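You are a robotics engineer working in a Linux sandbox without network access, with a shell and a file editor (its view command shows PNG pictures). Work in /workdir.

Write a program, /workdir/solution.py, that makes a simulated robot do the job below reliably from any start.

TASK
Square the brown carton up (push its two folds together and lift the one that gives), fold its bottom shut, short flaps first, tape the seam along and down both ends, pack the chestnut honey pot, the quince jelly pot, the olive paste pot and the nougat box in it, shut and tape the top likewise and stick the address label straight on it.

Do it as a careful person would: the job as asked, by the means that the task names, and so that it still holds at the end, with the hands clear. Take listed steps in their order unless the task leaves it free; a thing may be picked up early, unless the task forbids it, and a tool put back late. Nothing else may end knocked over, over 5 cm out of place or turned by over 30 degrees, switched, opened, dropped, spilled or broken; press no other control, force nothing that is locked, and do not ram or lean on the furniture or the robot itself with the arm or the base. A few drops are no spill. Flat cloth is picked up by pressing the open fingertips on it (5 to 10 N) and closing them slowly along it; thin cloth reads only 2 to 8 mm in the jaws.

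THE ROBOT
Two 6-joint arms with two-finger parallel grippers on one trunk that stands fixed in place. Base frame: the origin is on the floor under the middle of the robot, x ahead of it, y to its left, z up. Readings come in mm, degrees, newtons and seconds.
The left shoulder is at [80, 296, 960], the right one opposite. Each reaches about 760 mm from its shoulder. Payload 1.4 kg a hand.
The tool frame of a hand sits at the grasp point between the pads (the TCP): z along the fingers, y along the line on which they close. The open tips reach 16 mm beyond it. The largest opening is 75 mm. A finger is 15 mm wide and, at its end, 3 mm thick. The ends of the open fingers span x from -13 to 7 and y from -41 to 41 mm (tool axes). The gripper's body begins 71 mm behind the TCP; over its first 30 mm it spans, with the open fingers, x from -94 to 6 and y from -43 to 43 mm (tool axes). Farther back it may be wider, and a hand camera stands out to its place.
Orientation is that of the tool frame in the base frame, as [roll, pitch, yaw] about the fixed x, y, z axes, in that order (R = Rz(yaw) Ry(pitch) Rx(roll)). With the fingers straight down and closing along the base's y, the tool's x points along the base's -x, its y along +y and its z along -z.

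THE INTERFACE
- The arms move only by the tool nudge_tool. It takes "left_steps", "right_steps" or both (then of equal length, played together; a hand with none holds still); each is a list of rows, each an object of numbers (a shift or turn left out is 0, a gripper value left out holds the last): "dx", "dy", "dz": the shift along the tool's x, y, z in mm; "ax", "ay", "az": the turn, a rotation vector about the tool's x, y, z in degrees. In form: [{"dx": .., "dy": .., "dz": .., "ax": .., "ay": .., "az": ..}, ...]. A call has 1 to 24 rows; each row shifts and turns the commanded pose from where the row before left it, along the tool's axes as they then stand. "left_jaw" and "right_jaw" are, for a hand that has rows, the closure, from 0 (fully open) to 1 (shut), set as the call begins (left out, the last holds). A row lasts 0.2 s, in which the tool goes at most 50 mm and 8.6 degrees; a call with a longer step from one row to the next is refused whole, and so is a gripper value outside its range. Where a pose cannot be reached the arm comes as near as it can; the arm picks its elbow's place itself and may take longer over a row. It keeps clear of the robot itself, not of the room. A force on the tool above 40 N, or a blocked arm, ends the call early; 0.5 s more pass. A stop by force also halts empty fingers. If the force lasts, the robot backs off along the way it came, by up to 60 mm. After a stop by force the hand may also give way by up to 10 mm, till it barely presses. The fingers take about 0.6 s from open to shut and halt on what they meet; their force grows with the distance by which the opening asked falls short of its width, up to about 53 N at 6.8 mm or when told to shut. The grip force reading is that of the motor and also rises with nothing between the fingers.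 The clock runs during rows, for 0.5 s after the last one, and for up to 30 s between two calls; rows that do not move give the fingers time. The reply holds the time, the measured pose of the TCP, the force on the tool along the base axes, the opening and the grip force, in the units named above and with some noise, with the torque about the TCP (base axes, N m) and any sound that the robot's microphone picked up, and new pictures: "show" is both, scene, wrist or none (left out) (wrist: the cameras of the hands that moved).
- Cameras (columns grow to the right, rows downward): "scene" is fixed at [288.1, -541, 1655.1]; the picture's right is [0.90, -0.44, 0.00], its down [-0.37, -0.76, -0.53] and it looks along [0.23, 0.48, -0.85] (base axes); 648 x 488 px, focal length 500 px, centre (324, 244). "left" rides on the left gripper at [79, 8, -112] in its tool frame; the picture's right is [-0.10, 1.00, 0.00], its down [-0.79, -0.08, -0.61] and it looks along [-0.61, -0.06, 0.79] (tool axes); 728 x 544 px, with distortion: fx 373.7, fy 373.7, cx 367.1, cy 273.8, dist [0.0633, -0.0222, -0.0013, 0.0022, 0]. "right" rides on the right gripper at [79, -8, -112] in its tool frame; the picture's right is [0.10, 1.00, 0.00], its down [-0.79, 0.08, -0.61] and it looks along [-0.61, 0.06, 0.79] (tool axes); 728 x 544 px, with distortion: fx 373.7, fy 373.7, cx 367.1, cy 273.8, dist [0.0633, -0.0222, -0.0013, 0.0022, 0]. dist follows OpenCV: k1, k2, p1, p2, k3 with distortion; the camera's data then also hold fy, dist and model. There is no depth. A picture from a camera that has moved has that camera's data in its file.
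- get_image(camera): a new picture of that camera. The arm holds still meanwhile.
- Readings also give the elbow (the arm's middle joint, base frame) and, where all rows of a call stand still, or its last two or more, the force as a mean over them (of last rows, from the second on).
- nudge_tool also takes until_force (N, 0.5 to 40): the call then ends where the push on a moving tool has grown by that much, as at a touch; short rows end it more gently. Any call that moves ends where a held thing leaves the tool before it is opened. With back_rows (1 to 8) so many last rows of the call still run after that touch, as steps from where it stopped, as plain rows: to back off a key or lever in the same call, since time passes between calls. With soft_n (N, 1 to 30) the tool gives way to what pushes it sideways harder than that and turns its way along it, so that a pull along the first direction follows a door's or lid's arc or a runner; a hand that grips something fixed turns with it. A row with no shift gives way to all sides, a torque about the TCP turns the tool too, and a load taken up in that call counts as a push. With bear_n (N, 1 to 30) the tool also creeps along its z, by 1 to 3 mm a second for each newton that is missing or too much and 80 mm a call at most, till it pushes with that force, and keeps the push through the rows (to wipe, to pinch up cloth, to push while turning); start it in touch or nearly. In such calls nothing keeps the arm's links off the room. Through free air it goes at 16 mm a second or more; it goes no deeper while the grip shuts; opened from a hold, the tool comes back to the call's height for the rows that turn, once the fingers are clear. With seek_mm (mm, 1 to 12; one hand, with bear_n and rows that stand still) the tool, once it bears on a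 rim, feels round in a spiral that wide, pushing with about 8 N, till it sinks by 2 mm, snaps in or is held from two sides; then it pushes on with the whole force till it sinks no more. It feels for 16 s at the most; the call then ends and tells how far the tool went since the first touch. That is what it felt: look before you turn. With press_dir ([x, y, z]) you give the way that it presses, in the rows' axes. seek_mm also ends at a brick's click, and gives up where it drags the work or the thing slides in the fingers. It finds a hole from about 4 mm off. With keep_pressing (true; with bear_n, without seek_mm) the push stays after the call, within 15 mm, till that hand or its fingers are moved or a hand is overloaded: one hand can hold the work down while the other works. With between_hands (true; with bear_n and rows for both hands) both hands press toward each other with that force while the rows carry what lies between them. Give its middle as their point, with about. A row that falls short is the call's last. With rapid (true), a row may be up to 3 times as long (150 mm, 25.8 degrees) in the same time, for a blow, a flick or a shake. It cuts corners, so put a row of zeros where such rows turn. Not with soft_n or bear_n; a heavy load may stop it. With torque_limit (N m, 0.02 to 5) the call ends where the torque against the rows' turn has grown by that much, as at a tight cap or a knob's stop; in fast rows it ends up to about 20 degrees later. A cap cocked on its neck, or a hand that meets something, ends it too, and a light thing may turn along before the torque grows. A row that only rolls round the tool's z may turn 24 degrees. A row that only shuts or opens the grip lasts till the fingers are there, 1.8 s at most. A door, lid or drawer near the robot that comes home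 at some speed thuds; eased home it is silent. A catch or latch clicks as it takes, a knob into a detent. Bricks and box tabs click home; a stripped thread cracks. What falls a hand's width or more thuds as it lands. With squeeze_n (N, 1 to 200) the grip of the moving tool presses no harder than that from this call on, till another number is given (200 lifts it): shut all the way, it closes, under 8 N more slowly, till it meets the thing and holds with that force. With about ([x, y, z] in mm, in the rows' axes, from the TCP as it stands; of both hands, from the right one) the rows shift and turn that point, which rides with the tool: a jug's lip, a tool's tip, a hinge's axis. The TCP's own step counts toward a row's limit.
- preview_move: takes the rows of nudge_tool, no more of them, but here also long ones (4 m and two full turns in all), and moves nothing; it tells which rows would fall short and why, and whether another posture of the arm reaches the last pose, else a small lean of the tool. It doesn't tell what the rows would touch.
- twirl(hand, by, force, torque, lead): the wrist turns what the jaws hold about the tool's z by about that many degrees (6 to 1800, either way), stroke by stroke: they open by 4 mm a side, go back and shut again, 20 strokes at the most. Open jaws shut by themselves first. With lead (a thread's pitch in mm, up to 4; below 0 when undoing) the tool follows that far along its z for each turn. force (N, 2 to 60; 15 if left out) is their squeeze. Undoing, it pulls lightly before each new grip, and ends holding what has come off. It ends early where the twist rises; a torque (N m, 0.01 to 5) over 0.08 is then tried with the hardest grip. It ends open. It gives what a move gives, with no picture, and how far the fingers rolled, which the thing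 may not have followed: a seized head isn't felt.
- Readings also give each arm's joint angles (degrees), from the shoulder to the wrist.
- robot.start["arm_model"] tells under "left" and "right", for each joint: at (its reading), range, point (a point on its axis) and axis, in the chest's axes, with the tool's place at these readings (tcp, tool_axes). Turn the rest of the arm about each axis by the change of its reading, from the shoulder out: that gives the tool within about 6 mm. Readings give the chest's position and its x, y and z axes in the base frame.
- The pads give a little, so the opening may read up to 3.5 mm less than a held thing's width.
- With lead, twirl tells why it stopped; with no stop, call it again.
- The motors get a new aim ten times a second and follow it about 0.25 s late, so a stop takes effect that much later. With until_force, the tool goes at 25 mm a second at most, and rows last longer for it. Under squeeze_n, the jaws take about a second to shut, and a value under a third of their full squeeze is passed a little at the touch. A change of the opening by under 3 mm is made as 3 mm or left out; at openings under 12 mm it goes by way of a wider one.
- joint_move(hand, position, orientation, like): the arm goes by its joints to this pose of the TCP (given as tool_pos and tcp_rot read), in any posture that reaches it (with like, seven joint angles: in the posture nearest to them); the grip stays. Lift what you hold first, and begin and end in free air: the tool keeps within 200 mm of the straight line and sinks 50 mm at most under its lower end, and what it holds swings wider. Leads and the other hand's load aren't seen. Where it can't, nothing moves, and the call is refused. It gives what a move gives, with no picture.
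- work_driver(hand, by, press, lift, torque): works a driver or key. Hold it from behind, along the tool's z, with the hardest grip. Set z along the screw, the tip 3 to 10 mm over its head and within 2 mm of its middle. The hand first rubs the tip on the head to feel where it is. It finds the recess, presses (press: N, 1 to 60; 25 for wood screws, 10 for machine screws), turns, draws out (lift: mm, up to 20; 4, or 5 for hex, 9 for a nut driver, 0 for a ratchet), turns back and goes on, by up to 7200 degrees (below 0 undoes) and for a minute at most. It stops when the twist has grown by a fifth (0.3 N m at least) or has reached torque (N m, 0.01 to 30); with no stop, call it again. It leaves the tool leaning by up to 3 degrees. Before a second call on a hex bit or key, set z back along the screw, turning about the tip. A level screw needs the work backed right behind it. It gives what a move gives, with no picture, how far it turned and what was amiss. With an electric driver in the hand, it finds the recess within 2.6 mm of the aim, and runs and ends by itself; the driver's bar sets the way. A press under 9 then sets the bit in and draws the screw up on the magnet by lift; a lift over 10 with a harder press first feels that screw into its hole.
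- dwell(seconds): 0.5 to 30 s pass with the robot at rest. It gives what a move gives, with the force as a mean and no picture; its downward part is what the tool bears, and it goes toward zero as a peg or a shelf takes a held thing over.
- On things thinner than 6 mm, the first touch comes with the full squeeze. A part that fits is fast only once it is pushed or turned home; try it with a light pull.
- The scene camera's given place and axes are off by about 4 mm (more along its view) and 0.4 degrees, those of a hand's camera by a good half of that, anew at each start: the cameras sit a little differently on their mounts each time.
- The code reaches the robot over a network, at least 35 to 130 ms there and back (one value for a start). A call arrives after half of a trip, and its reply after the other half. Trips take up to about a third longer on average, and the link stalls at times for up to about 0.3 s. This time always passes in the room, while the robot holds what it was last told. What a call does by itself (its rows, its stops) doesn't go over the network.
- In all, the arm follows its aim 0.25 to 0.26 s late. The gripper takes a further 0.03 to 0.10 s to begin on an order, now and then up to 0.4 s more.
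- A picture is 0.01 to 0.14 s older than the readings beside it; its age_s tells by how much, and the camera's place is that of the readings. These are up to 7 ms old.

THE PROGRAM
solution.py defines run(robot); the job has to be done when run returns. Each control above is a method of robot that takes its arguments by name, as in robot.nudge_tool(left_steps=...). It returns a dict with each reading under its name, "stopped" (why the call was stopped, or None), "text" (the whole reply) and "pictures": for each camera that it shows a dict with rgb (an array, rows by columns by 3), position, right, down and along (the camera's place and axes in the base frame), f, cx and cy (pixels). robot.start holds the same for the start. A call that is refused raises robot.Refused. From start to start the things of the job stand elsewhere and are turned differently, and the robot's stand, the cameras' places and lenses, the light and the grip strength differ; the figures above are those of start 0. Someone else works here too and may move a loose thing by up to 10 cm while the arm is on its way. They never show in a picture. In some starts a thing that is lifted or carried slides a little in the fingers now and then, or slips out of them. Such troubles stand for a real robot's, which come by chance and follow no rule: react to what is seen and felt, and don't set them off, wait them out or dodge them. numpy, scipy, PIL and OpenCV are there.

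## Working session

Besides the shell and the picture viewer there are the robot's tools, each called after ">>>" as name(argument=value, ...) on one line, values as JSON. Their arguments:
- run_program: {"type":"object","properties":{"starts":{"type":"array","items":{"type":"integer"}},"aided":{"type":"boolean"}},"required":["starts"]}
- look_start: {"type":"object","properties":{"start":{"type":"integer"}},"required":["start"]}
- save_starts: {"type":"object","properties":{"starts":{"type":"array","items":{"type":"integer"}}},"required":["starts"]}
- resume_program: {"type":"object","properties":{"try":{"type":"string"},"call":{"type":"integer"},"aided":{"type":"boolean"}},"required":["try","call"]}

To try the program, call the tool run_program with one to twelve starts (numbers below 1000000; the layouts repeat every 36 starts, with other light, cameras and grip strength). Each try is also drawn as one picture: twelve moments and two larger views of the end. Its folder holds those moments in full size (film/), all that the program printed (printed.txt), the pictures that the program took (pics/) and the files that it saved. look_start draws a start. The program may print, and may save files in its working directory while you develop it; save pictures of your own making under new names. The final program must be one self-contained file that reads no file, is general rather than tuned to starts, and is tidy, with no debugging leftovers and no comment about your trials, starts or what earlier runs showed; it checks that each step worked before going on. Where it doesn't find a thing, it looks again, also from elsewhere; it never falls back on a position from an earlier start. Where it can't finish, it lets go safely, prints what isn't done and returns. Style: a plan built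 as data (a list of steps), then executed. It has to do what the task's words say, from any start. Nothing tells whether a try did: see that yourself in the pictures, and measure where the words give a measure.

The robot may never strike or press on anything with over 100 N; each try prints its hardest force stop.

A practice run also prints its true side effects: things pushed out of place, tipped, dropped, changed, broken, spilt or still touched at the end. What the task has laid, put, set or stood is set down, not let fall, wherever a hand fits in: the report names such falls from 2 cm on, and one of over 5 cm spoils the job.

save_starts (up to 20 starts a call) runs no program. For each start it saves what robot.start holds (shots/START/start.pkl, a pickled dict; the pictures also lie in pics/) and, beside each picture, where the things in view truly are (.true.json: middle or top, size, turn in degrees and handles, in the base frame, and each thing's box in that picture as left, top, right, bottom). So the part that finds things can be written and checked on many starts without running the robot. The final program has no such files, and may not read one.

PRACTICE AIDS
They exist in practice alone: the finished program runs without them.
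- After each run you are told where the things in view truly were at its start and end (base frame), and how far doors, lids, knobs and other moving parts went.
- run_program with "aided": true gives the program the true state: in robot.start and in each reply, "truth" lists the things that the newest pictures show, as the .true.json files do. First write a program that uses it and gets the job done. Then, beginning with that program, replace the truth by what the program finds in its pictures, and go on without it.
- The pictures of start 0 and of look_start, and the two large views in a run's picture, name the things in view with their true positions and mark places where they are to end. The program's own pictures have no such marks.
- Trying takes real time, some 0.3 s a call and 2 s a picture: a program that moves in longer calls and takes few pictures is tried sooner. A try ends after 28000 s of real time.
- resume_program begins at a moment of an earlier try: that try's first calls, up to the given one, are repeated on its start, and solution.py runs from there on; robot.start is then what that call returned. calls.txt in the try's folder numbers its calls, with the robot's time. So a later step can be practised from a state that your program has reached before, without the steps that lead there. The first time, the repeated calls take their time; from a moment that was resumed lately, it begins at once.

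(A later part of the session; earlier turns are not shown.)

```bash
cd /workdir && cat src/a_geom.py
```

```text
"""Square up, shut, tape, pack and label a carton with two arms. Lengths in mm, angles in degrees."""
import cv2
import numpy as np
from scipy.ndimage import map_coordinates
from scipy.optimize import least_squares
from scipy.spatial.transform import Rotation

LEFT, RIGHT = 'left', 'right'
HANDS = (LEFT, RIGHT)
SIDE = {LEFT: -1.0, RIGHT: 1.0}
X, Y, Z = np.eye(3)
DOWN = np.diag([-1.0, 1.0, -1.0])
TABLE = 720.0


class Trouble(Exception):
    """A step could not be done."""


class NoRoom(Trouble):
    """No way was found to do a thing; nothing has moved yet."""


# ---------------------------------------------------------------- geometry

def vec(*values):
    return np.array(values, float)


def norm(v):
    return np.linalg.norm(v, axis=-1)


def unit(v):
    return np.asarray(v, float) / norm(v)[..., None]


def sin(angle):
    return np.sin(np.radians(angle))


def cos(angle):
    return np.cos(np.radians(angle))


def atan2(y, x):
    return np.degrees(np.arctan2(y, x))


def wrap(angle, period=360.0):
    return (angle + period / 2) % period - period / 2


def turn(rotvec):
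    return Rotation.from_rotvec(np.array(rotvec, float), degrees=True).as_matrix()


def turn_of(matrix):
    return Rotation.from_matrix(matrix).as_rotvec(degrees=True)


def spin(axis, angle):
    """Rotation(s) about the x, y or z axis (0, 1, 2)."""
    i, j = (axis + 1) % 3, (axis + 2) % 3
    matrix = np.zeros(np.shape(angle) + (3, 3))
    matrix[..., axis, axis] = 1
    matrix[..., i, i] = matrix[..., j, j] = cos(angle)
    matrix[..., j, i] = sin(angle)
    matrix[..., i, j] = -sin(angle)
    return matrix


def axes(z, x=None, y=None):
    """The rotation with this z axis, and its x (or y) axis as near as can be to the given one."""
    z = unit(z)
    y = unit(np.cross(z, x)) if y is None else unit(np.cross(z, np.cross(y, z)))
    return np.stack([np.cross(y, z), y, z], -1)


def pose(position=(0, 0, 0), rotation=np.eye(3)):
    position = np.asarray(position, float)
    matrix = np.zeros(np.broadcast_shapes(position.shape[:-1], rotation.shape[:-2]) + (4, 4))
    matrix[..., :3, :3], matrix[..., :3, 3], matrix[..., 3, 3] = rotation, position, 1
    return matrix


def inverse(frame):
    return np.linalg.inv(frame)


def place(frame, points):
    """Points of a frame in the coordinates that the frame is given in."""
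    return np.asarray(points, float) @ frame[:3, :3].T + frame[:3, 3]


def shifted(frame, by):
    return pose(by) @ frame


def turned(frame, rotvec, about):
    return pose(about) @ pose(rotation=turn(rotvec)) @ pose(-np.asarray(about, float)) @ frame


def flat_pose(x, y, yaw, z=TABLE):
    return pose((x, y, z), spin(2, yaw))


def yaw_of(direction):
    return atan2(direction[1], direction[0])


def nudged(frame, change):
    """A frame shifted by change[:3] and turned on the spot by change[3:]."""
    return pose(frame[:3, 3] + change[:3], turn(change[3:]) @ frame[:3, :3])


def change_between(a, b):
    return np.r_[b[:3, 3] - a[:3, 3], turn_of(b[:3, :3] @ a[:3, :3].T)]


def between(a, b, step=12.0, twist=4.0):
    """Poses along the straight way from a (left out) to b."""
    change = change_between(a, b)
    count = max(1, int(np.ceil(max(norm(change[:3]) / step, norm(change[3:]) / twist) - 1e-6)))
    return [nudged(a, change * k / count) for k in range(1, count + 1)]


CORNERS = np.array([[a, b, c] for a in (-1, 1) for b in (-1, 1) for c in (-1, 1)], float)
EDGES = np.array([(i, j) for i in range(8) for j in range(i) if i ^ j in (1, 2, 4)])


class Box:
    """A block, given by the frame at its middle and its size."""

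    def __init__(self, frame, size):
        self.frame, self.half = frame, np.asarray(size, float) / 2

    def moved(self, frame):
        return type(self)(frame @ self.frame, 2 * self.half)

    def corners(self):
        return place(self.frame, CORNERS * self.half)

    def balls(self, radius):
        """Balls (x, y, z, radius) on a grid that fills the block."""
        inner = np.maximum(self.half - 0.6 * radius, 0)
        grid = np.meshgrid(*[np.linspace(-h, h, int(np.ceil(h / radius / 1.1)) + 1) for h in inner])
        middles = place(self.frame, np.reshape(grid, (3, -1)).T)
        return np.c_[middles, np.full(len(middles), radius)]

    def distance(self, points):
        out = self.beyond((points - self.frame[..., None, :3, 3]) @ self.frame[..., :3, :3])
        return norm(np.maximum(out, 0)) + np.minimum(out.max(-1), 0)

    def beyond(self, local):
        return np.abs(local) - self.half


def drum(x, y, radius, levels, count=20):
    angles = np.arange(count) * 360 / count
    return np.array([(x + radius * cos(a), y + radius * sin(a), z) for a in angles for z in levels])


class Drum(Box):
    """A cylinder about its own z axis."""

    def corners(self):
        return place(self.frame, drum(0, 0, self.half[0], (-self.half[2], self.half[2])))

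    def beyond(self, local):
        return np.stack([norm(local[..., :2]), np.abs(local[..., 2])], -1) - self.half[1:]


class Balls:
    """Room that is kept free for an arm."""

    def __init__(self, middles, radii):
        self.middles, self.radii = middles.reshape(-1, 3), np.broadcast_to(radii, middles.shape[:-1]).ravel()

    def distance(self, points):
        square = (points ** 2).sum(-1)[..., None] + (self.middles ** 2).sum(-1) - 2 * points @ self.middles.T
        return (np.sqrt(np.maximum(square, 0)) - self.radii).min(-1)


def in_turn(states):
    """Blocks that have a frame for each moment, from a list of blocks for each moment."""
    return [Box(np.array([box.frame for box in same]), 2 * same[0].half) for same in zip(*states)]


def block(x, y, z, frame=np.eye(4)):
    """The block that spans these ranges in a frame."""
    spans = np.array([x, y, z], float)
    return Box(frame @ pose(spans.mean(1)), np.abs(spans[:, 1] - spans[:, 0]))


# ---------------------------------------------------------------- the arms

LIMITS = np.array([[-148, 173], [-88, 118], [2, 175], [-88, 88], [2, 178], [-118, 118]], float)
UPPER_ARM, FOREARM, WRIST_DROP = 264.0, vec(245, 0, 60), 74.0
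WRIST_TO_TOOL = vec(44, 0, 166.4)
TIP, TIP_HALF = vec(0, 0, 14), vec(7.5, 1.5, 2)
GIVE, STICK = 3.28 / vec(150, 150, 150, 18, 10, 10), vec(0.1, 0.25, 0.2, 1.1, 0.6, 0.55)
TRUNK = [block((-80, 160), (-432, 432), (818, 873)), block((-90, 0), (-45, 45), (0, 1700))]


def shoulder_axis(hand):
    return vec(60, -300 * SIDE[hand], 960)


def chain(hand, q):
    """Tool frame, and the places along the arm from the shoulder to the wrist's motor."""
    q, side = np.asarray(q, float), SIDE[hand]
    base = spin(2, side * q[..., 0])
    shoulder = shoulder_axis(hand) + base @ (20 * X)
    elbow = shoulder + base @ spin(1, q[..., 1]) @ (UPPER_ARM * Z)
    forearm = base @ spin(1, q[..., 1] + q[..., 2] - 90)
    knee, joint = elbow + forearm @ (FOREARM * Z), elbow + forearm @ FOREARM
    wrist = base @ spin(1, q[..., 1] + q[..., 2] + q[..., 3] - 180)
    middle = joint - wrist @ (WRIST_DROP * Z)
    tool = wrist @ spin(0, side * (90 - q[..., 4])) @ DOWN @ spin(2, side * q[..., 5])
    motor = middle + wrist @ (58 * X)
    return pose(middle + tool @ WRIST_TO_TOOL, tool), (shoulder, elbow, knee, joint, middle, motor)


def forward(hand, q):
    return chain(hand, q)[0]


def solve(hand, frame):
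    """Joint angles for tool frame(s), and the least room in degrees that a joint has left."""
    side, tool = SIDE[hand], frame[..., :3, :3]
    middle = frame[..., :3, 3] - tool @ WRIST_TO_TOOL - shoulder_axis(hand)
    heading = atan2(middle[..., 1], middle[..., 0])
    local = spin(2, -heading) @ tool
    lean = -np.degrees(np.arcsin(np.clip(local[..., 1, 2], -1, 1)))
    pitch = wrap(atan2(local[..., 0, 2], local[..., 2, 2]) - 135) + 135
    rest = DOWN @ spin(0, lean) @ spin(1, 180 - pitch) @ local
    ahead = norm(middle[..., :2]) - 20 - WRIST_DROP * sin(pitch)
    up = middle[..., 2] - WRIST_DROP * cos(pitch)
    span, fore = np.hypot(ahead, up), norm(FOREARM)
    bend = (span ** 2 - UPPER_ARM ** 2 - fore ** 2) / (2 * UPPER_ARM * fore)
    elbow = np.degrees(np.arccos(np.clip(bend, -1, 1)))
    upper = atan2(ahead, up) - atan2(fore * sin(elbow), UPPER_ARM + fore * cos(elbow))
    elbow = elbow + atan2(FOREARM[2], FOREARM[0])
    q = np.stack([side * heading, upper, elbow, pitch - upper - elbow, 90 + side * lean,
                  side * atan2(rest[..., 1, 0], rest[..., 0, 0])], -1)
    room = np.minimum(q - LIMITS[:, 0], LIMITS[:, 1] - q).min(-1)
    return q, np.minimum(room, (0.975 - bend) * 200)


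def sag(q):
    """How far play and give let the links hang below what the motors read."""
    forearm, wrist = q[..., 1] + q[..., 2] - 90, q[..., 1:4].sum(-1) - 180
    fourth = -sin(wrist) * (1.03 + 0.6 * sin(q[..., 4]))
    third = fourth + 5.04 * cos(forearm) + 1.5 * sin(forearm)
    torques = np.stack([0 * third, third + 8.29 * sin(q[..., 1]), third, fourth, 0.6 * cos(wrist) * cos(q[..., 4]),
                        0 * third], -1)
    return torques * vec(0, .04, .04, .15, .42, 0) + np.tanh(torques / vec(1, 1, 1, .3, .3, 1)) * vec(0, .27, .1, .18, .15, 0)


def rates(hand, q, point):
    """How a point that rides on the tool shifts, and how the tool turns, for a degree of each joint."""
    frames = forward(hand, q + 1e-3 * np.eye(7, 6)) @ pose(point)
    return np.transpose([change_between(frames[6], frame) for frame in frames[:6]]) / 1e-3


def by_tip(point, rotation, tip=TIP):
    """The tool frame that has the fingertips, or another of its points, at this place."""
    return pose(point - (rotation @ np.asarray(tip, float)[..., None])[..., 0], rotation)


def touching(point, normal, rotation, width=0.0):
    """The tool frame whose fingertips just touch a face at this point; the normal points out of the face."""
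    stand_off = np.abs((normal[..., None, :] @ rotation)[..., 0, :]) @ (TIP_HALF + width / 2 * Y)
    return by_tip(point + normal * stand_off[..., None], rotation)


def finger_balls(width):
    """Balls (x, y, z, radius) in the tool frame that cover the fingers."""
    shape = [(4, 1, 12, 4.5), (-4, 1, 12, 4.5), (-2, 2, 0, 8), (-7, 4, -15, 9), (-9, 7, -33, 12), (-27, 5, -33, 9),
             (-10, 12, -55, 14), (-35, 12, -54, 14), (-60, 12, -58, 12), (-81, 12, -63, 11)]
    return np.array([(x, s * (y + width / 2), z, r) for x, y, z, r in shape for s in (-1, 1)])


def body_balls(hand):
    y = -8 * SIDE[hand]
    return np.array([(x, side, -83, 13) for x in (-82, -57, -31, -6) for side in (-32, 0, 32)]
                    + [(-44, 0, z, 30) for z in (-112, -138, -166)] + [(-80, 0, -105, 16), (88, y, -121, 17)]
                    + [(x, y, -126, 8) for x in (0, 18, 36, 54, 70)])


def arm_balls(hand, q, on_tool):
    """Middles (..., n, 3) and radii of balls over the arm's links and over what rides on the tool."""
    tool, (shoulder, elbow, knee, joint, middle, motor) = chain(hand, q)
    links = ([shoulder + (elbow - shoulder) * k for k in (0.5, 0.75, 1)]
             + [knee + (joint - knee) * k for k in (0.15, 0.4, 0.6, 0.8, 1)] + [(joint + middle) / 2, motor])
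    riding = on_tool[:, :3] @ np.swapaxes(tool[..., :3, :3], -1, -2) + tool[..., None, :3, 3]
    radii = np.r_[[38, 38, 48, 44, 36, 36, 36, 40, 34, 33], on_tool[:, 3]]
    return np.concatenate([np.stack(links, -2), riding], -2), radii
```

```bash
cd /workdir && cat src/c_rig.py
```

```text
# ---------------------------------------------------------------- the robot

ARM_SPREAD = vec(.7, .7, .7, 2, 2, 2.5, 8, 5, 4, .3, .3, 2.5, 2, 3.5, .25, .25, .25)
SCENE_SPREAD = vec(3, 3, 4, .3, .3, .3)
MAY_TOUCH = np.repeat([24, 24, 14, 8, 3, 3, 0, 0, 0, 0], 2)


class Arm:
    """What is known of one arm. Its errors: joint zeros, shift and tilt of its base, shift and turn of its camera."""

    def __init__(self, hand, start):
        self.hand, self.load = hand, np.zeros((0, 4))
        self.note(start)
        self.aim = self.read
        self.given_mount = inverse(self.read) @ camera_frame(start['pictures'][hand])
        self.calibrate(np.zeros(len(ARM_SPREAD)))

    def unpack(self, errors):
        shoulder = shoulder_axis(self.hand)
        base = pose(shoulder + errors[6:9], turn([errors[9], errors[10] - 0.85, 0])) @ pose(-shoulder)
        return errors[:6], base, nudged(self.given_mount, errors[11:])

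    def calibrate(self, errors):
        self.errors = errors
        self.offset, self.base, self.mount = self.unpack(errors)

    def note(self, reply):
        rotation = Rotation.from_euler('xyz', reply[self.hand + '_tcp_rot'], degrees=True).as_matrix()
        self.read = pose(reply[self.hand + '_tool_pos'], rotation)
        self.width, self.force = reply[self.hand + '_width'], np.array(reply[self.hand + '_wrist_force'])

    def angles(self, read):
        """True joint angles at a tool frame as the robot reads it."""
        q = solve(self.hand, read)[0] + self.offset
        return q + sag(q)

    def reading(self, q):
        return forward(self.hand, q - sag(q - sag(q)) - self.offset)

    def forward(self, q):
        return self.base @ forward(self.hand, q)

    def camera(self, q_read, errors):
        offset, base, mount = self.unpack(errors)
        return base @ forward(self.hand, q_read + offset + sag(q_read + offset)) @ mount

    @property
    def q(self):
        return self.angles(self.read)

    @property
    def q_goal(self):
        return self.angles(self.aim)

    @property
    def tool(self):
        return self.forward(self.q)

    @property
    def goal(self):
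        return self.forward(self.q_goal)

    @property
    def lag(self):
        return self.goal[:3, 3] - self.tool[:3, 3]

    def balls(self, q=None, width=None):
        riding = [body_balls(self.hand), self.load, finger_balls(self.width if width is None else width)]
        middles, radii = arm_balls(self.hand, self.q if q is None else q, np.vstack(riding))
        return place(self.base, middles), radii

    def reach(self, frames):
        """True joint angles for tool frames, and the room that the joints have left."""
        q, room = solve(self.hand, inverse(self.base) @ frames)
        return q, np.minimum(room, np.minimum(q - self.offset - LIMITS[:, 0], LIMITS[:, 1] - q + self.offset).min(-1))


def row_between(a, b):
    step = inverse(a) @ b
    numbers = np.r_[step[:3, 3], turn_of(step[:3, :3])]
    return {key: round(float(n), 4) for key, n in zip(('dx', 'dy', 'dz', 'ax', 'ay', 'az'), numbers)}


class Rig:
    """Moves the arms, takes pictures and keeps the blocks that stand for the things around."""

    def __init__(self, robot):
        self.robot, self.random = robot, np.random.default_rng(0)
        self.arms = {hand: Arm(hand, robot.start) for hand in HANDS}
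        self.casts = {name: colour_cast(picture['rgb']) for name, picture in robot.start['pictures'].items()}
        self.scene_error = np.zeros(6)
        self.things, self.heard = {}, []

    def __getitem__(self, hand):
        return self.arms[hand]

    # ---- seeing

    def picture(self, camera):
        view = View(camera, self.robot.get_image(camera=camera)['pictures'][camera], self.casts[camera])
        if camera in HANDS:
            arm = self[camera]
            view.q = solve(camera, view.read @ inverse(arm.given_mount))[0]
            view.hidden |= view.outline(own_hand_parts(arm.width), arm.mount, grow=8)
        view.frame = self.camera_pose(view)
        for hand in HANDS:
            if hand != camera:
                view.hide_balls(*self[hand].balls())
        view.hidden |= view.outline([box.corners() for box in TRUNK[:1]], grow=2) * (view.frame[0, 3] < 400)
        return view

    def camera_pose(self, view, errors=None):
        """A camera's true frame, given the errors of the left arm, the right arm and the scene camera."""
        errors = np.r_[self[LEFT].errors, self[RIGHT].errors, self.scene_error] if errors is None else errors
        if view.q is None:
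            return nudged(view.read, errors[-6:])
        return self[view.camera].camera(view.q, errors[:-6].reshape(2, -1)[HANDS.index(view.camera)])

    # ---- keeping clear

    def clearance(self, hand, q, skip=(), width=None, work=None, other=None):
        """Least distance from an arm at q (..., 6) to the things, the table, the trunk and the other arm.

        work: blocks that the fingertips may touch; then they may touch the table too.
        """
        middles, radii = self[hand].balls(q, width)
        gap = middles[..., 2] - TABLE
        if work is not None:
            for box in work:
                gap = np.minimum(gap, box.distance(middles))
            gap[..., -len(MAY_TOUCH):] += MAY_TOUCH
        for name, boxes in [('trunk', TRUNK), *self.things.items()]:
            if name not in skip:
                for box in boxes:
                    gap = np.minimum(gap, box.distance(middles))
        if 'other' not in skip:
            theirs, their_radii = self[LEFT if hand == RIGHT else RIGHT].balls(other)
            square = ((middles ** 2).sum(-1)[..., None] + (theirs ** 2).sum(-1)[..., None, :]
                      - 2 * middles @ np.swapaxes(theirs, -1, -2))
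            gap = np.minimum(gap, (np.sqrt(np.maximum(square, 0)) - their_radii).min(-1) - 8)
        own = norm(middles[..., 10:, None, :] - middles[..., None, :3, :]) - radii[:3]
        base = norm(middles[..., 10:, :] - shoulder_axis(hand) + 20 * Z) - 70
        gap[..., 10:] = np.minimum(gap[..., 10:], np.minimum(own.min(-1), base))
        load = slice(-len(MAY_TOUCH) - len(self[hand].load), -len(MAY_TOUCH))
        forearm = norm(middles[..., load, None, :] - middles[..., None, 3:10, :]) - radii[3:10]
        gap[..., load] = np.minimum(gap[..., load], forearm.min(-1))
        return (gap - radii).min(-1)

    def choose(self, hand, ways, cost, skip=(), width=None, work=None, margin=15.0, other=None):
        """Of many ways (n, k, 4, 4) to do a thing, the cheapest that the hand can follow in the clear: its index."""
        q, room = self[hand].reach(ways)
        room = room.min(1)
        cost = cost + 3 * np.maximum(14 - room, 0) + 0.5 * np.maximum(np.abs(q[..., 4] - 90).max(1) - 50, 0)
        order = np.argsort(cost)
        order = order[(room[order] > 5) & (np.abs(np.diff(q[order], axis=1)).max((1, 2), initial=0) < 100)][:1500]
        best, least = None, np.inf
        for part in np.array_split(order, len(order) // 30 + 1):
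            if not len(part) or cost[part[0]] > least:
                break
            gap = self.clearance(hand, q[part], skip, width, work, other).min(1)
            total = np.where(gap < 4, np.inf, cost[part] + 3 * np.maximum(margin - gap, 0))
            if total.min() < least:
                best, least = part[total.argmin()], total.min()
                self.chosen = vec(room[best], gap[total.argmin()], least)
        if best is None:
            raise NoRoom(f'the {hand} hand has no room at {ways[0, 0, :3, 3].round()}')
        return best

    def joint_line(self, hand, a, b, step, twist):
        """Joint angles along the line from a (left out) to b, so close that each is one row's way."""
        frames = forward(hand, np.linspace(a, b, 9))
        shift = norm(np.diff(frames[:, :3, 3], axis=0)).max()
        angle = norm(turn_of(np.swapaxes(frames[:-1, :3, :3], 1, 2) @ frames[1:, :3, :3])).max()
        return np.linspace(a, b, max(1, int(np.ceil(8 * max(shift / step, angle / twist)))) + 1)[1:]

    def route(self, hand, goal, margin=22.0, skip=(), tries=250):
        """Joint angles of waypoints on a clear way to the goal; None if no way is found."""
        arm = self[hand]
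        ends = np.array([arm.q_goal, goal])
        tight = np.minimum(self.clearance(hand, ends, skip) - 2, margin)

        def clear(a, b):
            line = self.joint_line(hand, a, b, 15, 5)
            away = np.abs(line[:, None] - ends).max(-1)
            need = np.minimum(margin, (tight + np.maximum(away - 2, 0) * 0.8).min(-1))
            return (self.clearance(hand, line, skip) >= need).all()

        def shortcut(points):
            kept = [0]
            while kept[-1] < len(points) - 1:
                kept.append(next(k for k in range(len(points) - 1, kept[-1], -1)
                                 if k == kept[-1] + 1 or clear(points[kept[-1]], points[k])))
            return [points[k] for k in kept[1:]]
        if clear(*ends):
            return [goal]
        trees = [[[end]] for end in ends]
        for attempt in range(tries):
            side = attempt % 2
            branch = trees[side][self.random.integers(len(trees[side])) if attempt > 7 else 0]
            tool = arm.forward(branch[-1])
            back = self.random.uniform(20, 130) * unit(Z * self.random.uniform(0, 2) - tool[:3, 2]
                                                       + self.random.normal(0, 0.6, 3) * (attempt > 1))
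            point, room = arm.reach(shifted(tool, back))
            if room < 2 or attempt % 6 > 3:
                point = branch[-1] + self.random.uniform(0, 0.5) * (HOME - branch[-1]) + self.random.normal(0, 9, 6)
                point = np.clip(point, LIMITS[:, 0] + 8, LIMITS[:, 1] - 8)
            if clear(branch[-1], point):
                trees[side].append(branch + [point])
                for far in sorted(trees[1 - side], key=lambda b: norm(b[-1] - point))[:3]:
                    if clear(point, far[-1]):
                        halves = (trees[0][-1], far) if side == 0 else (far, trees[1][-1])
                        return shortcut(halves[0] + halves[1][::-1])
        return None

    # ---- moving

    def play(self, rows, jaws=None, hold=0, **options):
        """Runs the arms through true joint angles, a row each. Returns why they stopped, or None."""
        aims = {hand: [self[hand].reading(q) for q in line] for hand, line in rows.items()}
        if any(aims.values()):
            aims = self.side_by_side(aims, {hand: self[hand].aim for hand in aims}, 48, 8.5)
        aims = {hand: [self[hand].aim, *frames] for hand, frames in aims.items()}
        aims = {hand: frames + frames[-1:] * hold for hand, frames in aims.items()}
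        count = len(next(iter(aims.values()))) - 1
        for first in range(0, count, 24):
            arguments = dict(options)
            for hand, frames in aims.items():
                part = frames[first:first + 25]
                arguments[hand + '_steps'] = [row_between(a, b) for a, b in zip(part, part[1:])]
                if jaws and hand in jaws:
                    arguments[hand + '_jaw'] = float(np.clip(1 - jaws[hand] / 75, 0, 1))
            reply = self.robot.nudge_tool(**arguments)
            for arm in self.arms.values():
                arm.note(reply)
            self.reply = reply
            self.heard += [word for line in reply['text'].splitlines() if line.startswith('heard:')
                           for word in line[6:].replace(',', ' ').split()]
            for hand, frames in aims.items():
                self[hand].aim = self[hand].read if reply['stopped'] else frames[min(first + 24, count)]
            if reply['stopped']:
                return reply['stopped']
        return None

    def side_by_side(self, ways, starts, step, twist, least=1):
        """For each hand as many tool frames, a row apart, on straight lines through the frames of its way."""
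        ways = {hand: [starts[hand]] + list(np.reshape(way, (-1, 4, 4))) for hand, way in ways.items()}
        frames = {hand: [] for hand in ways}
        for k in range(1, len(next(iter(ways.values())))):
            count = max(least * (k == 1), *(len(between(way[k - 1], way[k], step, twist)) for way in ways.values()))
            for hand, way in ways.items():
                change = change_between(way[k - 1], way[k])
                frames[hand] += [nudged(way[k - 1], change * n / count) for n in range(1, count + 1)]
        return {hand: np.array(line) for hand, line in frames.items()}

    def joints(self, hand, frames):
        q, room = self[hand].reach(frames)
        if room.min() < 0:
            raise Trouble(f'the {hand} hand does not reach {frames[room.argmin()][:3, 3].round()}')
        return q

    def move(self, ways, step=20.0, twist=6.0, **options):
        """Moves hands in straight lines through tool frames, side by side; each hand has as many."""
        frames = self.side_by_side(ways, {hand: self[hand].goal for hand in ways}, step, twist)
        return self.play({hand: self.joints(hand, line) for hand, line in frames.items()}, **options)

    def shift(self, hand, by, **options):
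        return self.move({hand: shifted(self[hand].goal, by)}, **options)

    def grip(self, hand, width, hold=3, **options):
        return self.play({hand: []}, jaws={hand: width}, hold=hold, **options)

    def travel(self, hand, target, step=36.0, twist=8.0, margin=22.0, skip=(), **options):
        """Takes a hand to a tool frame or to joint angles, around what is in the way."""
        arm = self[hand]
        goal, room = (target, 0) if np.ndim(target) == 1 else arm.reach(target)
        if room < 0:
            raise Trouble(f'the {hand} hand does not reach {target[:3, 3].round()}')
        for _ in range(3):
            points = self.route(hand, goal, margin, skip) or self.route(hand, goal, margin / 3, skip, 500)
            if points is None:
                raise Trouble(f'no clear way for the {hand} hand')
            points = [arm.q_goal] + points
            line = np.vstack([self.joint_line(hand, a, b, step, twist) for a, b in zip(points, points[1:])])
            if not self.play({hand: line}, **options):
                return
        raise Trouble(f'the {hand} hand is held up on its way')

    def settle(self, targets, within=1.5, rounds=2):
        """Takes out what is left between where the hands are and where they should be."""
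        for _ in range(rounds):
            errors = {hand: change_between(self[hand].tool, target) for hand, target in targets.items()}
            if all(norm(e[:3]) < within and norm(e[3:]) < within / 2 for e in errors.values()):
                break
            limit = vec(8, 8, 8, 2.5, 2.5, 2.5)
            self.move({hand: nudged(self[hand].goal, np.clip(0.8 * e, -limit, limit)) for hand, e in errors.items()})

    def guide(self, hand, point):
        """Begins to lead a point of the tool closely, from where it is now; see glide."""
        arm = self[hand]
        arm.point, arm.led, arm.bias, arm.slack, arm.push = point, arm.tool, arm.q_goal - arm.q, np.zeros(6), np.zeros(3)

    def glide(self, ways, forces=(), step=5.0, twist=3.0, **options):
        """Leads guided hands through tool frames, while they come to push with forces.

        The soft joints are led ahead by what the force and their friction take; what is still missed
        is learnt for the next stretch. Tells by how much each hand is off in the end.
        """
        forces = {hand: np.asarray(dict(forces).get(hand, 0 * Z), float) for hand in ways}
        rows, missed = {}, {}
        for hand, frames in self.side_by_side(ways, {hand: self[hand].led for hand in ways}, step, twist, 3).items():
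            arm, line = self[hand], self.joints(hand, np.concatenate([[self[hand].led], frames]))
            rows[hand] = []
            for share, before, q in zip(np.linspace(0, 1, len(line))[1:], line, line[1:]):
                arm.slack = np.clip(arm.slack + 2 * (q - before), -STICK, STICK)
                push = arm.push + (forces[hand] - arm.push) * share
                rows[hand].append(q + arm.bias + arm.slack + GIVE * (push @ rates(hand, q, arm.point)[:3]))
            arm.led, arm.push = frames[-1], forces[hand]
        stopped = self.play(rows, **options)
        if stopped:
            raise Trouble(f'a hand is held up: {stopped}')
        for hand, force in forces.items():
            arm, weights = self[hand], vec(1, 1, 1, 3, 3, 3)
            missed[hand] = change_between(arm.tool @ pose(arm.point), arm.led @ pose(arm.point))
            free = missed[hand] - np.r_[force * (force @ missed[hand][:3]) / max(force @ force, 1e-6), 0, 0, 0]
            slopes = rates(hand, arm.q, arm.point) * weights[:, None]
            change = np.linalg.solve(slopes.T @ slopes + 0.5 * np.eye(6), slopes.T @ (free * weights))
            arm.bias = arm.bias + 0.7 * np.clip(change, -2.5, 2.5)
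        return missed

    def touch(self, ways, farthest, step=2.5):
        """Moves hands on along directions, in steps, until they no longer follow. Tells which ones touched."""
        went, touched = {hand: [self[hand].tool[:3, 3] @ way] for hand, way in ways.items()}, []
        for _ in range(int(farthest / step) + 1):
            going = [hand for hand in ways if hand not in touched]
            if going and self.move({hand: shifted(self[hand].goal, ways[hand] * step) for hand in going}):
                return list(ways)
            for hand in going:
                went[hand].append(self[hand].tool[:3, 3] @ ways[hand])
                if len(went[hand]) > 2 and went[hand][-1] - went[hand][-3] < 0.7 * step and self[hand].lag @ ways[hand] > 5:
                    touched.append(hand)
        return touched

    def look(self, hand, target, direction=-Z, distance=350.0, roll=None, pixel=(367, 150), margin=30.0, firm=1.0):
        """A picture of the target from a clear place, as near as can be to the given line of sight."""
        arm, count = self[hand], 2500
        sight = unit(unit(direction) + self.random.normal(0, 1, (count, 3)) * self.random.uniform(0, 0.5, (count, 1)))
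        far = distance * self.random.uniform(0.8, 1.3, count)
        own_sight = arm.mount[:3, :3] @ vec((pixel[0] - 367) / 374, (pixel[1] - 274) / 374, 1)
        rotation = axes(sight, self.random.normal(0, 1, (count, 3))) @ axes(own_sight, X).T
        q, room = arm.reach(pose(target - sight * far[:, None] - rotation @ arm.mount[:3, 3], rotation))
        cost = firm * np.degrees(np.arccos(np.clip(sight @ unit(direction), -1, 1))) + 40 * np.abs(np.log(far / distance))
        cost += 0.04 * np.abs(q - arm.q).sum(1) if roll is None else 0.3 * np.abs(q[:, 5] - roll)
        order = [k for k in np.argsort(cost) if room[k] > 6 and 25 < q[k, 4] < 155][:150]
        free = [k for k, gap in zip(order, self.clearance(hand, q[order])) if gap > margin] if order else []
        for k in free[:4]:
            if self.route(hand, q[k], tries=60) is not None:
                self.travel(hand, q[k], hold=2)
                return self.picture(hand)
        return None

    def tour(self, hand, target, count):
        """Pictures of the target from postures that differ as much as can be."""
        arm, views = self[hand], []
        q = self.random.uniform([-60, -30, 20, -70, 35, -110], [100, 90, 165, 80, 145, 110], (120000, 6))
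        camera = arm.forward(q) @ arm.mount
        seen = np.einsum('nij,ni->nj', camera[:, :3, :3], target - camera[:, :3, 3])
        across, down = (seen[:, :2] / np.maximum(seen[:, 2:], 1)).T
        steep = camera[:, 2, 3] - target[2] > 0.6 * norm(seen)
        q = q[steep & (seen[:, 2] > 220) & (norm(seen) < 520) & (np.abs(across) < 0.3) & (np.abs(down + 0.27) < 0.15)]
        q = q[self.clearance(hand, q) > 28]
        picked = list(q[:1])
        while 0 < len(picked) < min(count, len(q)):
            picked.append(q[norm((q[:, None] - picked) * vec(1, 1.3, 1.3, 1, .8, .5)).min(1).argmax()])
        while picked:
            goal = picked.pop(int(norm(picked - arm.q).argmin()))
            if self.route(hand, goal, tries=60) is not None:
                self.travel(hand, goal, hold=2)
                views.append(self.picture(hand))
        return views

    def park(self, hand, **options):
        self.travel(hand, HOME, **options)


HOME = vec(-25, -15, 110, 72, 90, 0)
```

```bash
cd /workdir && sed -n 1,260p src/e_job.py
```

```text
# ---------------------------------------------------------------- the job

def HOOK(*a): pass


SEAM = spin(2, 122.0) @ X
FAR = np.cross(SEAM, Z)

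# The gun's roller along the seam and above it, the gun's lean, and its push ahead and down in N.
STROKE = {
    'up': [(-55, -45, -15, 0, 0), (-30, -47, -40, 0, 0), (-25, -47, -40, 0, 0), (-18, -47, -40, 0, 0),
           (-12, -47, -40, 2, 0), *[(-12, up, -40, 4, 0) for up in (-46, -33, -21, -9)], (-12, -4, -40, 1, 0)],
    'along': [(-14, 14, -35, 0, 0), (-2, 16, -15, 0, 0), (0, 12, 0, 0, 2),
              *[(along, 12, 0, 0, 6) for along in (3, 15, 30, 45, 60, 75, 90, 105)]],
    'on': [(105 + 2 * lean - lean // 60 * 5, 12, lean, 0, 6) for lean in range(10, 61, 10)],
    'down': [(224, 12, 62, 0, 2), (243, 14, 70, 0, 0), (243, -2, 70, 0, 0), (239, -3, 70, -2, 0),
             *[(239, up, 70, -4, 0) for up in (-5, -17, -31, -45)],
             *[(239, -45, lean, -3, 0) for lean in (55, 45, 35, 28)], (270, -37, 35, 0, 0)]}


def first_possible(action, choices):
    for choice in choices[:-1]:
        try:
            return action(choice)
        except NoRoom:
            pass
    return action(choices[-1])


class Job:
    def __init__(self, robot):
        self.rig = Rig(robot)
        self.carton = self.gun = None

    def keep(self, carton):
        self.carton = carton
        self.rig.things['carton'] = carton.boxes()

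    def survey(self):
        """Finds the flat carton and, from pictures of it, how far the joints are off their readings."""
        rig = self.rig
        rig.things['unknown'] = [block((170, 1000), (-800, 600), (TABLE, TABLE + 85)),
                                 block((640, 1000), (-600, 200), (TABLE, 1050))]
        for hand in HANDS:
            self.synchronise(hand)
        views = [rig.picture(hand) for hand in HANDS]
        for hand in HANDS:
            rig.park(hand)
        views.append(rig.picture('scene'))
        spot = spot_flat_carton(views)
        for y in (-150, -350, 50):
            if spot is None:
                views += filter(None, [rig.look(RIGHT if y < 0 else LEFT, vec(430, y, TABLE), X * 0.3 - Z, 420)])
                spot = spot_flat_carton(views)
        if spot is None:
            raise Trouble('the flat carton is not to be seen')
        middle = Carton(spot).frame[:3, 3]
        for hand in HANDS:
            views += rig.tour(hand, middle, 8)
            rig.park(hand)
        spread = np.r_[ARM_SPREAD, ARM_SPREAD, SCENE_SPREAD]
        for _ in range(2):
            fit = Fit(flat_shape, spot, (30, 30, 6), views, 48, sway=rig.camera_pose, extra_spread=spread)
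            for view in views:
                view.frame = rig.camera_pose(view, fit.extra)
            spot = right_way_round(fit.values, views)
            if norm(spot - fit.values) < 1:
                break
        if fit.quality < 0.5:
            raise Trouble('what was taken for the flat carton does not have its shape')
        for hand, errors in zip(HANDS, fit.extra[:-6].reshape(2, -1)):
            rig[hand].calibrate(errors)
        rig.scene_error = fit.extra[-6:]
        self.keep(Carton(spot))
        self.views, self.fit = views, fit

    def synchronise(self, hand):
        """Makes the commanded pose known by asking for the pose where the hand is."""
        arm = self.rig[hand]
        angles = Rotation.from_matrix(arm.aim[:3, :3]).as_euler('xyz', degrees=True)
        try:
            arm.note(self.rig.robot.joint_move(hand=hand, position=arm.aim[:3, 3].tolist(), orientation=angles.tolist(),
                                               like=np.insert(solve(hand, arm.aim)[0], 2, 0).tolist()))
        except self.rig.robot.Refused:
            pass

    def screens(self, *skip):
        return [box.corners() for name, boxes in self.rig.things.items() if name not in skip for box in boxes]

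    def measure(self, views, guess, shear, flaps):
        """Fits the carton to pictures; shear and flaps tell how far its angles may be off the guess."""
        def carton(values):
            return guess.changed(spot=values[:3], opened=values[3], flaps=values[4:].reshape(2, 4))
        spread = np.r_[12, 12, 4, shear, np.broadcast_to(flaps, (2, 4)).ravel()]
        fit = Fit(lambda values: {'card': carton(values).parts()}, np.r_[guess.spot, guess.opened, guess.flaps.ravel()],
                  spread, views, 16, {'card': self.screens('carton', 'leaflet')})
        return fit.quality * (fit.matched > 30), carton(fit.values), fit

    def find_carton(self, hands, shear=1.0, flaps=1.5, reach=110.0):
        """Looks at the carton, from more places if need be, and keeps where it is found."""
        rig, views = self.rig, [self.rig.picture('scene')]
        for attempt in range(4):
            middle = self.carton.frame[:3, 3]
            for hand in hands:
                sight = unit((middle - shoulder_axis(hand)) * (1, 1, 0)) @ spin(2, (0, 45, -45, 0)[attempt])
                views += filter(None, [rig.look(hand, middle, 0.7 * sight - Z, 400 + 40 * attempt, firm=0.5)])
            moves, far = table_moves(middle, reach, 10, range(-20, 21, 5))
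            found = []
            for opened in self.carton.opened + np.array([-1, 0, 1] if shear > 4 else [0]) * shear:
                guess = self.carton.changed(opened=opened)
                score = match(views, [('card', guess.rim(), 1)], moves) - far / 4000
                found.append(self.measure(views, guess.moved(moves[score.argmax()]), shear, flaps))
            quality, carton, self.fit = max(found, key=lambda one: one[0])
            self.views = views
            if quality > 0.7:
                return self.keep(carton)
        raise Trouble('the carton is not to be seen as it should be')

    def pinches(self, states, end, wall, corner=None, count=4000):
        """Ways for a hand to pinch a flap and go with it, beginning clear of it; and their cost.

        It is taken at its free edge, or at the corner that lies toward a direction.
        """
        random, flaps = self.rig.random, [state.flap(end, wall) for state in states]
        along, slant = random.uniform(-1, 1, count) * (flaps[0].half[0] - 20), random.uniform(-62, 62, count)
        depth, cost = np.full(count, 20.0), 0.1 * np.abs(slant)
        if corner is not None:
            sign, depth = np.sign(flaps[0].frame[:3, 0] @ corner), random.uniform(16, 30, count)
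            along, slant = sign * (flaps[0].half[0] - random.uniform(14, 24, count)), sign * (65 + slant / 3)
        rotation = spin(1, slant) @ DOWN @ spin(2, random.choice([0, 180], count))
        grips = pose(np.outer(along, X) + np.outer(FLAP / 2 - depth, Z), rotation)
        ways = np.array([flap.frame for flap in flaps]) @ grips[:, None]
        ways[:, 0] = ways[:, 0] @ pose(-52 * Z)
        return ways, cost

    def folding(self, end, *stages, start=None):
        """The carton at moments on its way through stages of flap angles; the first moment comes twice."""
        states = [start or self.carton] * 2
        for goals in stages:
            start = states[-1].flaps[end]
            count = int(max(abs(goal - start[wall]) for wall, goal in goals.items()) / 14) + 1
            states += [states[-1].folded(end, {wall: start[wall] + k / count * (goal - start[wall])
                                               for wall, goal in goals.items()}) for k in range(1, count + 1)]
        return states

    def pushes(self, states, end, wall, outs, sideways, toward, width=0.0, count=4000):
        """Ways for a fingertip to follow a flap, beginning clear of it; and their cost.

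        The tip slips from outs[0] to outs[1] from the hinge, at a place in the range sideways, counted from
        the flap's middle toward a direction. Of open fingers, the outer one pushes and both end level.
        """
        random, outward = self.rig.random, states[0].outward(wall)
        side = np.cross(Z, outward) * np.sign(np.cross(Z, outward) @ toward)
        angles = np.array([state.flaps[end, wall] for state in states])
        share = (angles - angles[0]) / (angles[-1] - angles[0])
        points, normals = map(np.array, zip(*[state.on_flap(end, wall, out) for state, out
                                              in zip(states, outs[0] + share * (outs[1] - outs[0]))]))
        points[0] += 12 * normals[0] + 30 * Z
        points[1] += 6 * normals[1]
        points = points + random.uniform(*sideways, (count, 1, 1)) * side
        first = random.uniform(-15, 55, count)
        last = np.zeros(count) if width else random.uniform(-25, 55, count)
        lean = (first[:, None] + np.outer(last - first, share))[..., None]
        slant = random.uniform(-50, 50, (count, 1, 1)) + random.uniform(-25, 25, (count, 1, 1)) * (1 - share[:, None])
        pointing = -(outward * sin(lean) + Z * cos(lean)) * cos(slant) + side * sin(slant)
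        if width:
            flip = random.choice([-1, 1], (count, 1, 1))
            rotation = axes(pointing, y=outward * flip)
            points = points - rotation[..., 1] * flip * (width / 2 + TIP_HALF[1])
        else:
            rotation = axes(pointing, random.normal(0, 1, (count, 1, 3)) * (1, 1, 0))
        return touching(points, normals, rotation), 0.2 * np.abs(first - 25) + 0.1 * np.abs(slant[:, -1, 0])

    def pick(self, hand, states, offers, width=0.0, skip=(), other=None):
        """The best of the ways on offer, while the carton goes through its states."""
        work = in_turn([state.boxes() for state in states])
        self.k = self.rig.choose(hand, *offers, ('carton', *skip), width, work, other=other)
        way = offers[0][self.k]
        print(hand, self.rig.chosen, way[1, :3, 3], way[1, :3, 2] * 100, way[-1, :3, 2] * 100)
        return way

    def follow(self, ways, widths, outcome):
        """Takes hands to the beginnings of their ways and along them together."""
        rig = self.rig
        for hand, way in ways.items():
            rig.travel(hand, way[0], jaws={hand: widths[hand]}, margin=15)
        rig.settle({hand: way[0] for hand, way in ways.items()})
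        rig.move({hand: way[1:] for hand, way in ways.items()}, step=7, twist=4)
        rig.settle({hand: way[-1] for hand, way in ways.items()})
        self.keep(outcome)

    def bend(self, states, end, walls, corner=None):
        """Each hand pinches the flap of its wall and takes it through the carton's states; they keep hold."""
        rig, ways, other = self.rig, {}, None
        for hand, wall in walls.items():
            skip = ['other'] * (other is None and len(walls) > 1)
            ways[hand] = self.pick(hand, states, self.pinches(states, end, wall, corner), 16, skip, other)
            other = rig[hand].reach(ways[hand])[0]
        for hand, way in ways.items():
            self.grasp(hand, way[0], way[1], 32, 30)
        rig.move({hand: way[2:-1] for hand, way in ways.items()}, step=7, twist=3.5, hold=15)
        rig.settle({hand: way[-2] for hand, way in ways.items()})
        rig.move({hand: way[-1] for hand, way in ways.items()}, step=7, twist=3.5)
        self.keep(states[-1])

    def sides(self):
        """The walls at the seam's left and right end, the far one and the near one."""
        return [self.carton.wall_toward(way) for way in (SEAM, -SEAM, FAR, -FAR)]

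    def lean_flap(self, end, wall, middle):
        """The right hand leans a short flap in and keeps hold; it pulls the carton square and to a place meanwhile."""
        carton = self.carton
        square = carton.opened_to(135 - carton.opened / 2, (wall + 2) % 4)
        states = [carton, carton, square] + [square.folded(end, {wall: angle})
                                             for angle in np.linspace(carton.flaps[end, wall], 48, 6)[1:]]
        there = states[-1].changed(opened=90)
        there = there if middle is None else there.placed(middle, self.sides()[0], SEAM)
        self.bend(states + [there, there.folded(end, {wall: 27})], end, {RIGHT: wall})

    def span_flaps(self, end, carton, skip=()):
        """How the right hand's open fingers push the right short flap down and come to rest on both."""
        rig, (_, right, far, _) = self.rig, self.sides()
        states = self.folding(end, {right: 96}, start=carton)
        rig.things['sweep'] = [carton.folded(end, {far: angle}).flap(end, far) for angle in (20, 40, 60, 80)]
        way = self.pick(RIGHT, states, self.pushes(states, end, right, (71, 72), (15, 55), -FAR, 75), 75, skip)
        del rig.things['sweep']
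        return states, way

    def shut(self, end, middle=None):
        """Folds both short flaps down and leans the long ones over them."""
        rig, (left, right, far, near) = self.rig, self.sides()
        self.lean_flap(end, left, middle)
        self.let_go(RIGHT)
        self.find_carton([RIGHT], shear=4, flaps=3)
        self.lean_flap(end, right, middle)
        self.find_carton([LEFT], shear=3, flaps=3, reach=30)
        HOOK(self, 'locked')
        states = self.folding(end, {left: 100})
        later = rig.joints(RIGHT, self.span_flaps(end, states[-1], ['other'])[1])
        rig.things['later'] = [Balls(*rig[RIGHT].balls(later[[0, 2, 4, -1]], 75))]
        way = self.pick(LEFT, states, self.pushes(states, end, left, (68, 58), (-55, 55), FAR))
        del rig.things['later']
        self.follow({LEFT: way}, {LEFT: 0}, states[-1])
        self.let_go(RIGHT)
        self.find_carton([RIGHT], shear=2, flaps=4, reach=30)
        HOOK(self, 'shortL')
        states, way = self.span_flaps(end, self.carton)
        self.follow({RIGHT: way}, {RIGHT: 75}, states[-1])
        rig.move({LEFT: rig[LEFT].goal @ pose(-40 * Z)})
        self.keep(self.carton.folded(end, {left: 95}))
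        HOOK(self, 'shorts')
        self.lean_long_flap(end, far)
        rig.move({RIGHT: rig[RIGHT].goal @ pose(-40 * Z)})
        self.keep(self.carton.folded(end, {left: 86, right: 86}))
        rig.park(RIGHT)
        self.let_go(LEFT)
        self.find_carton([LEFT], shear=2, flaps=4)
        HOOK(self, 'far')
```

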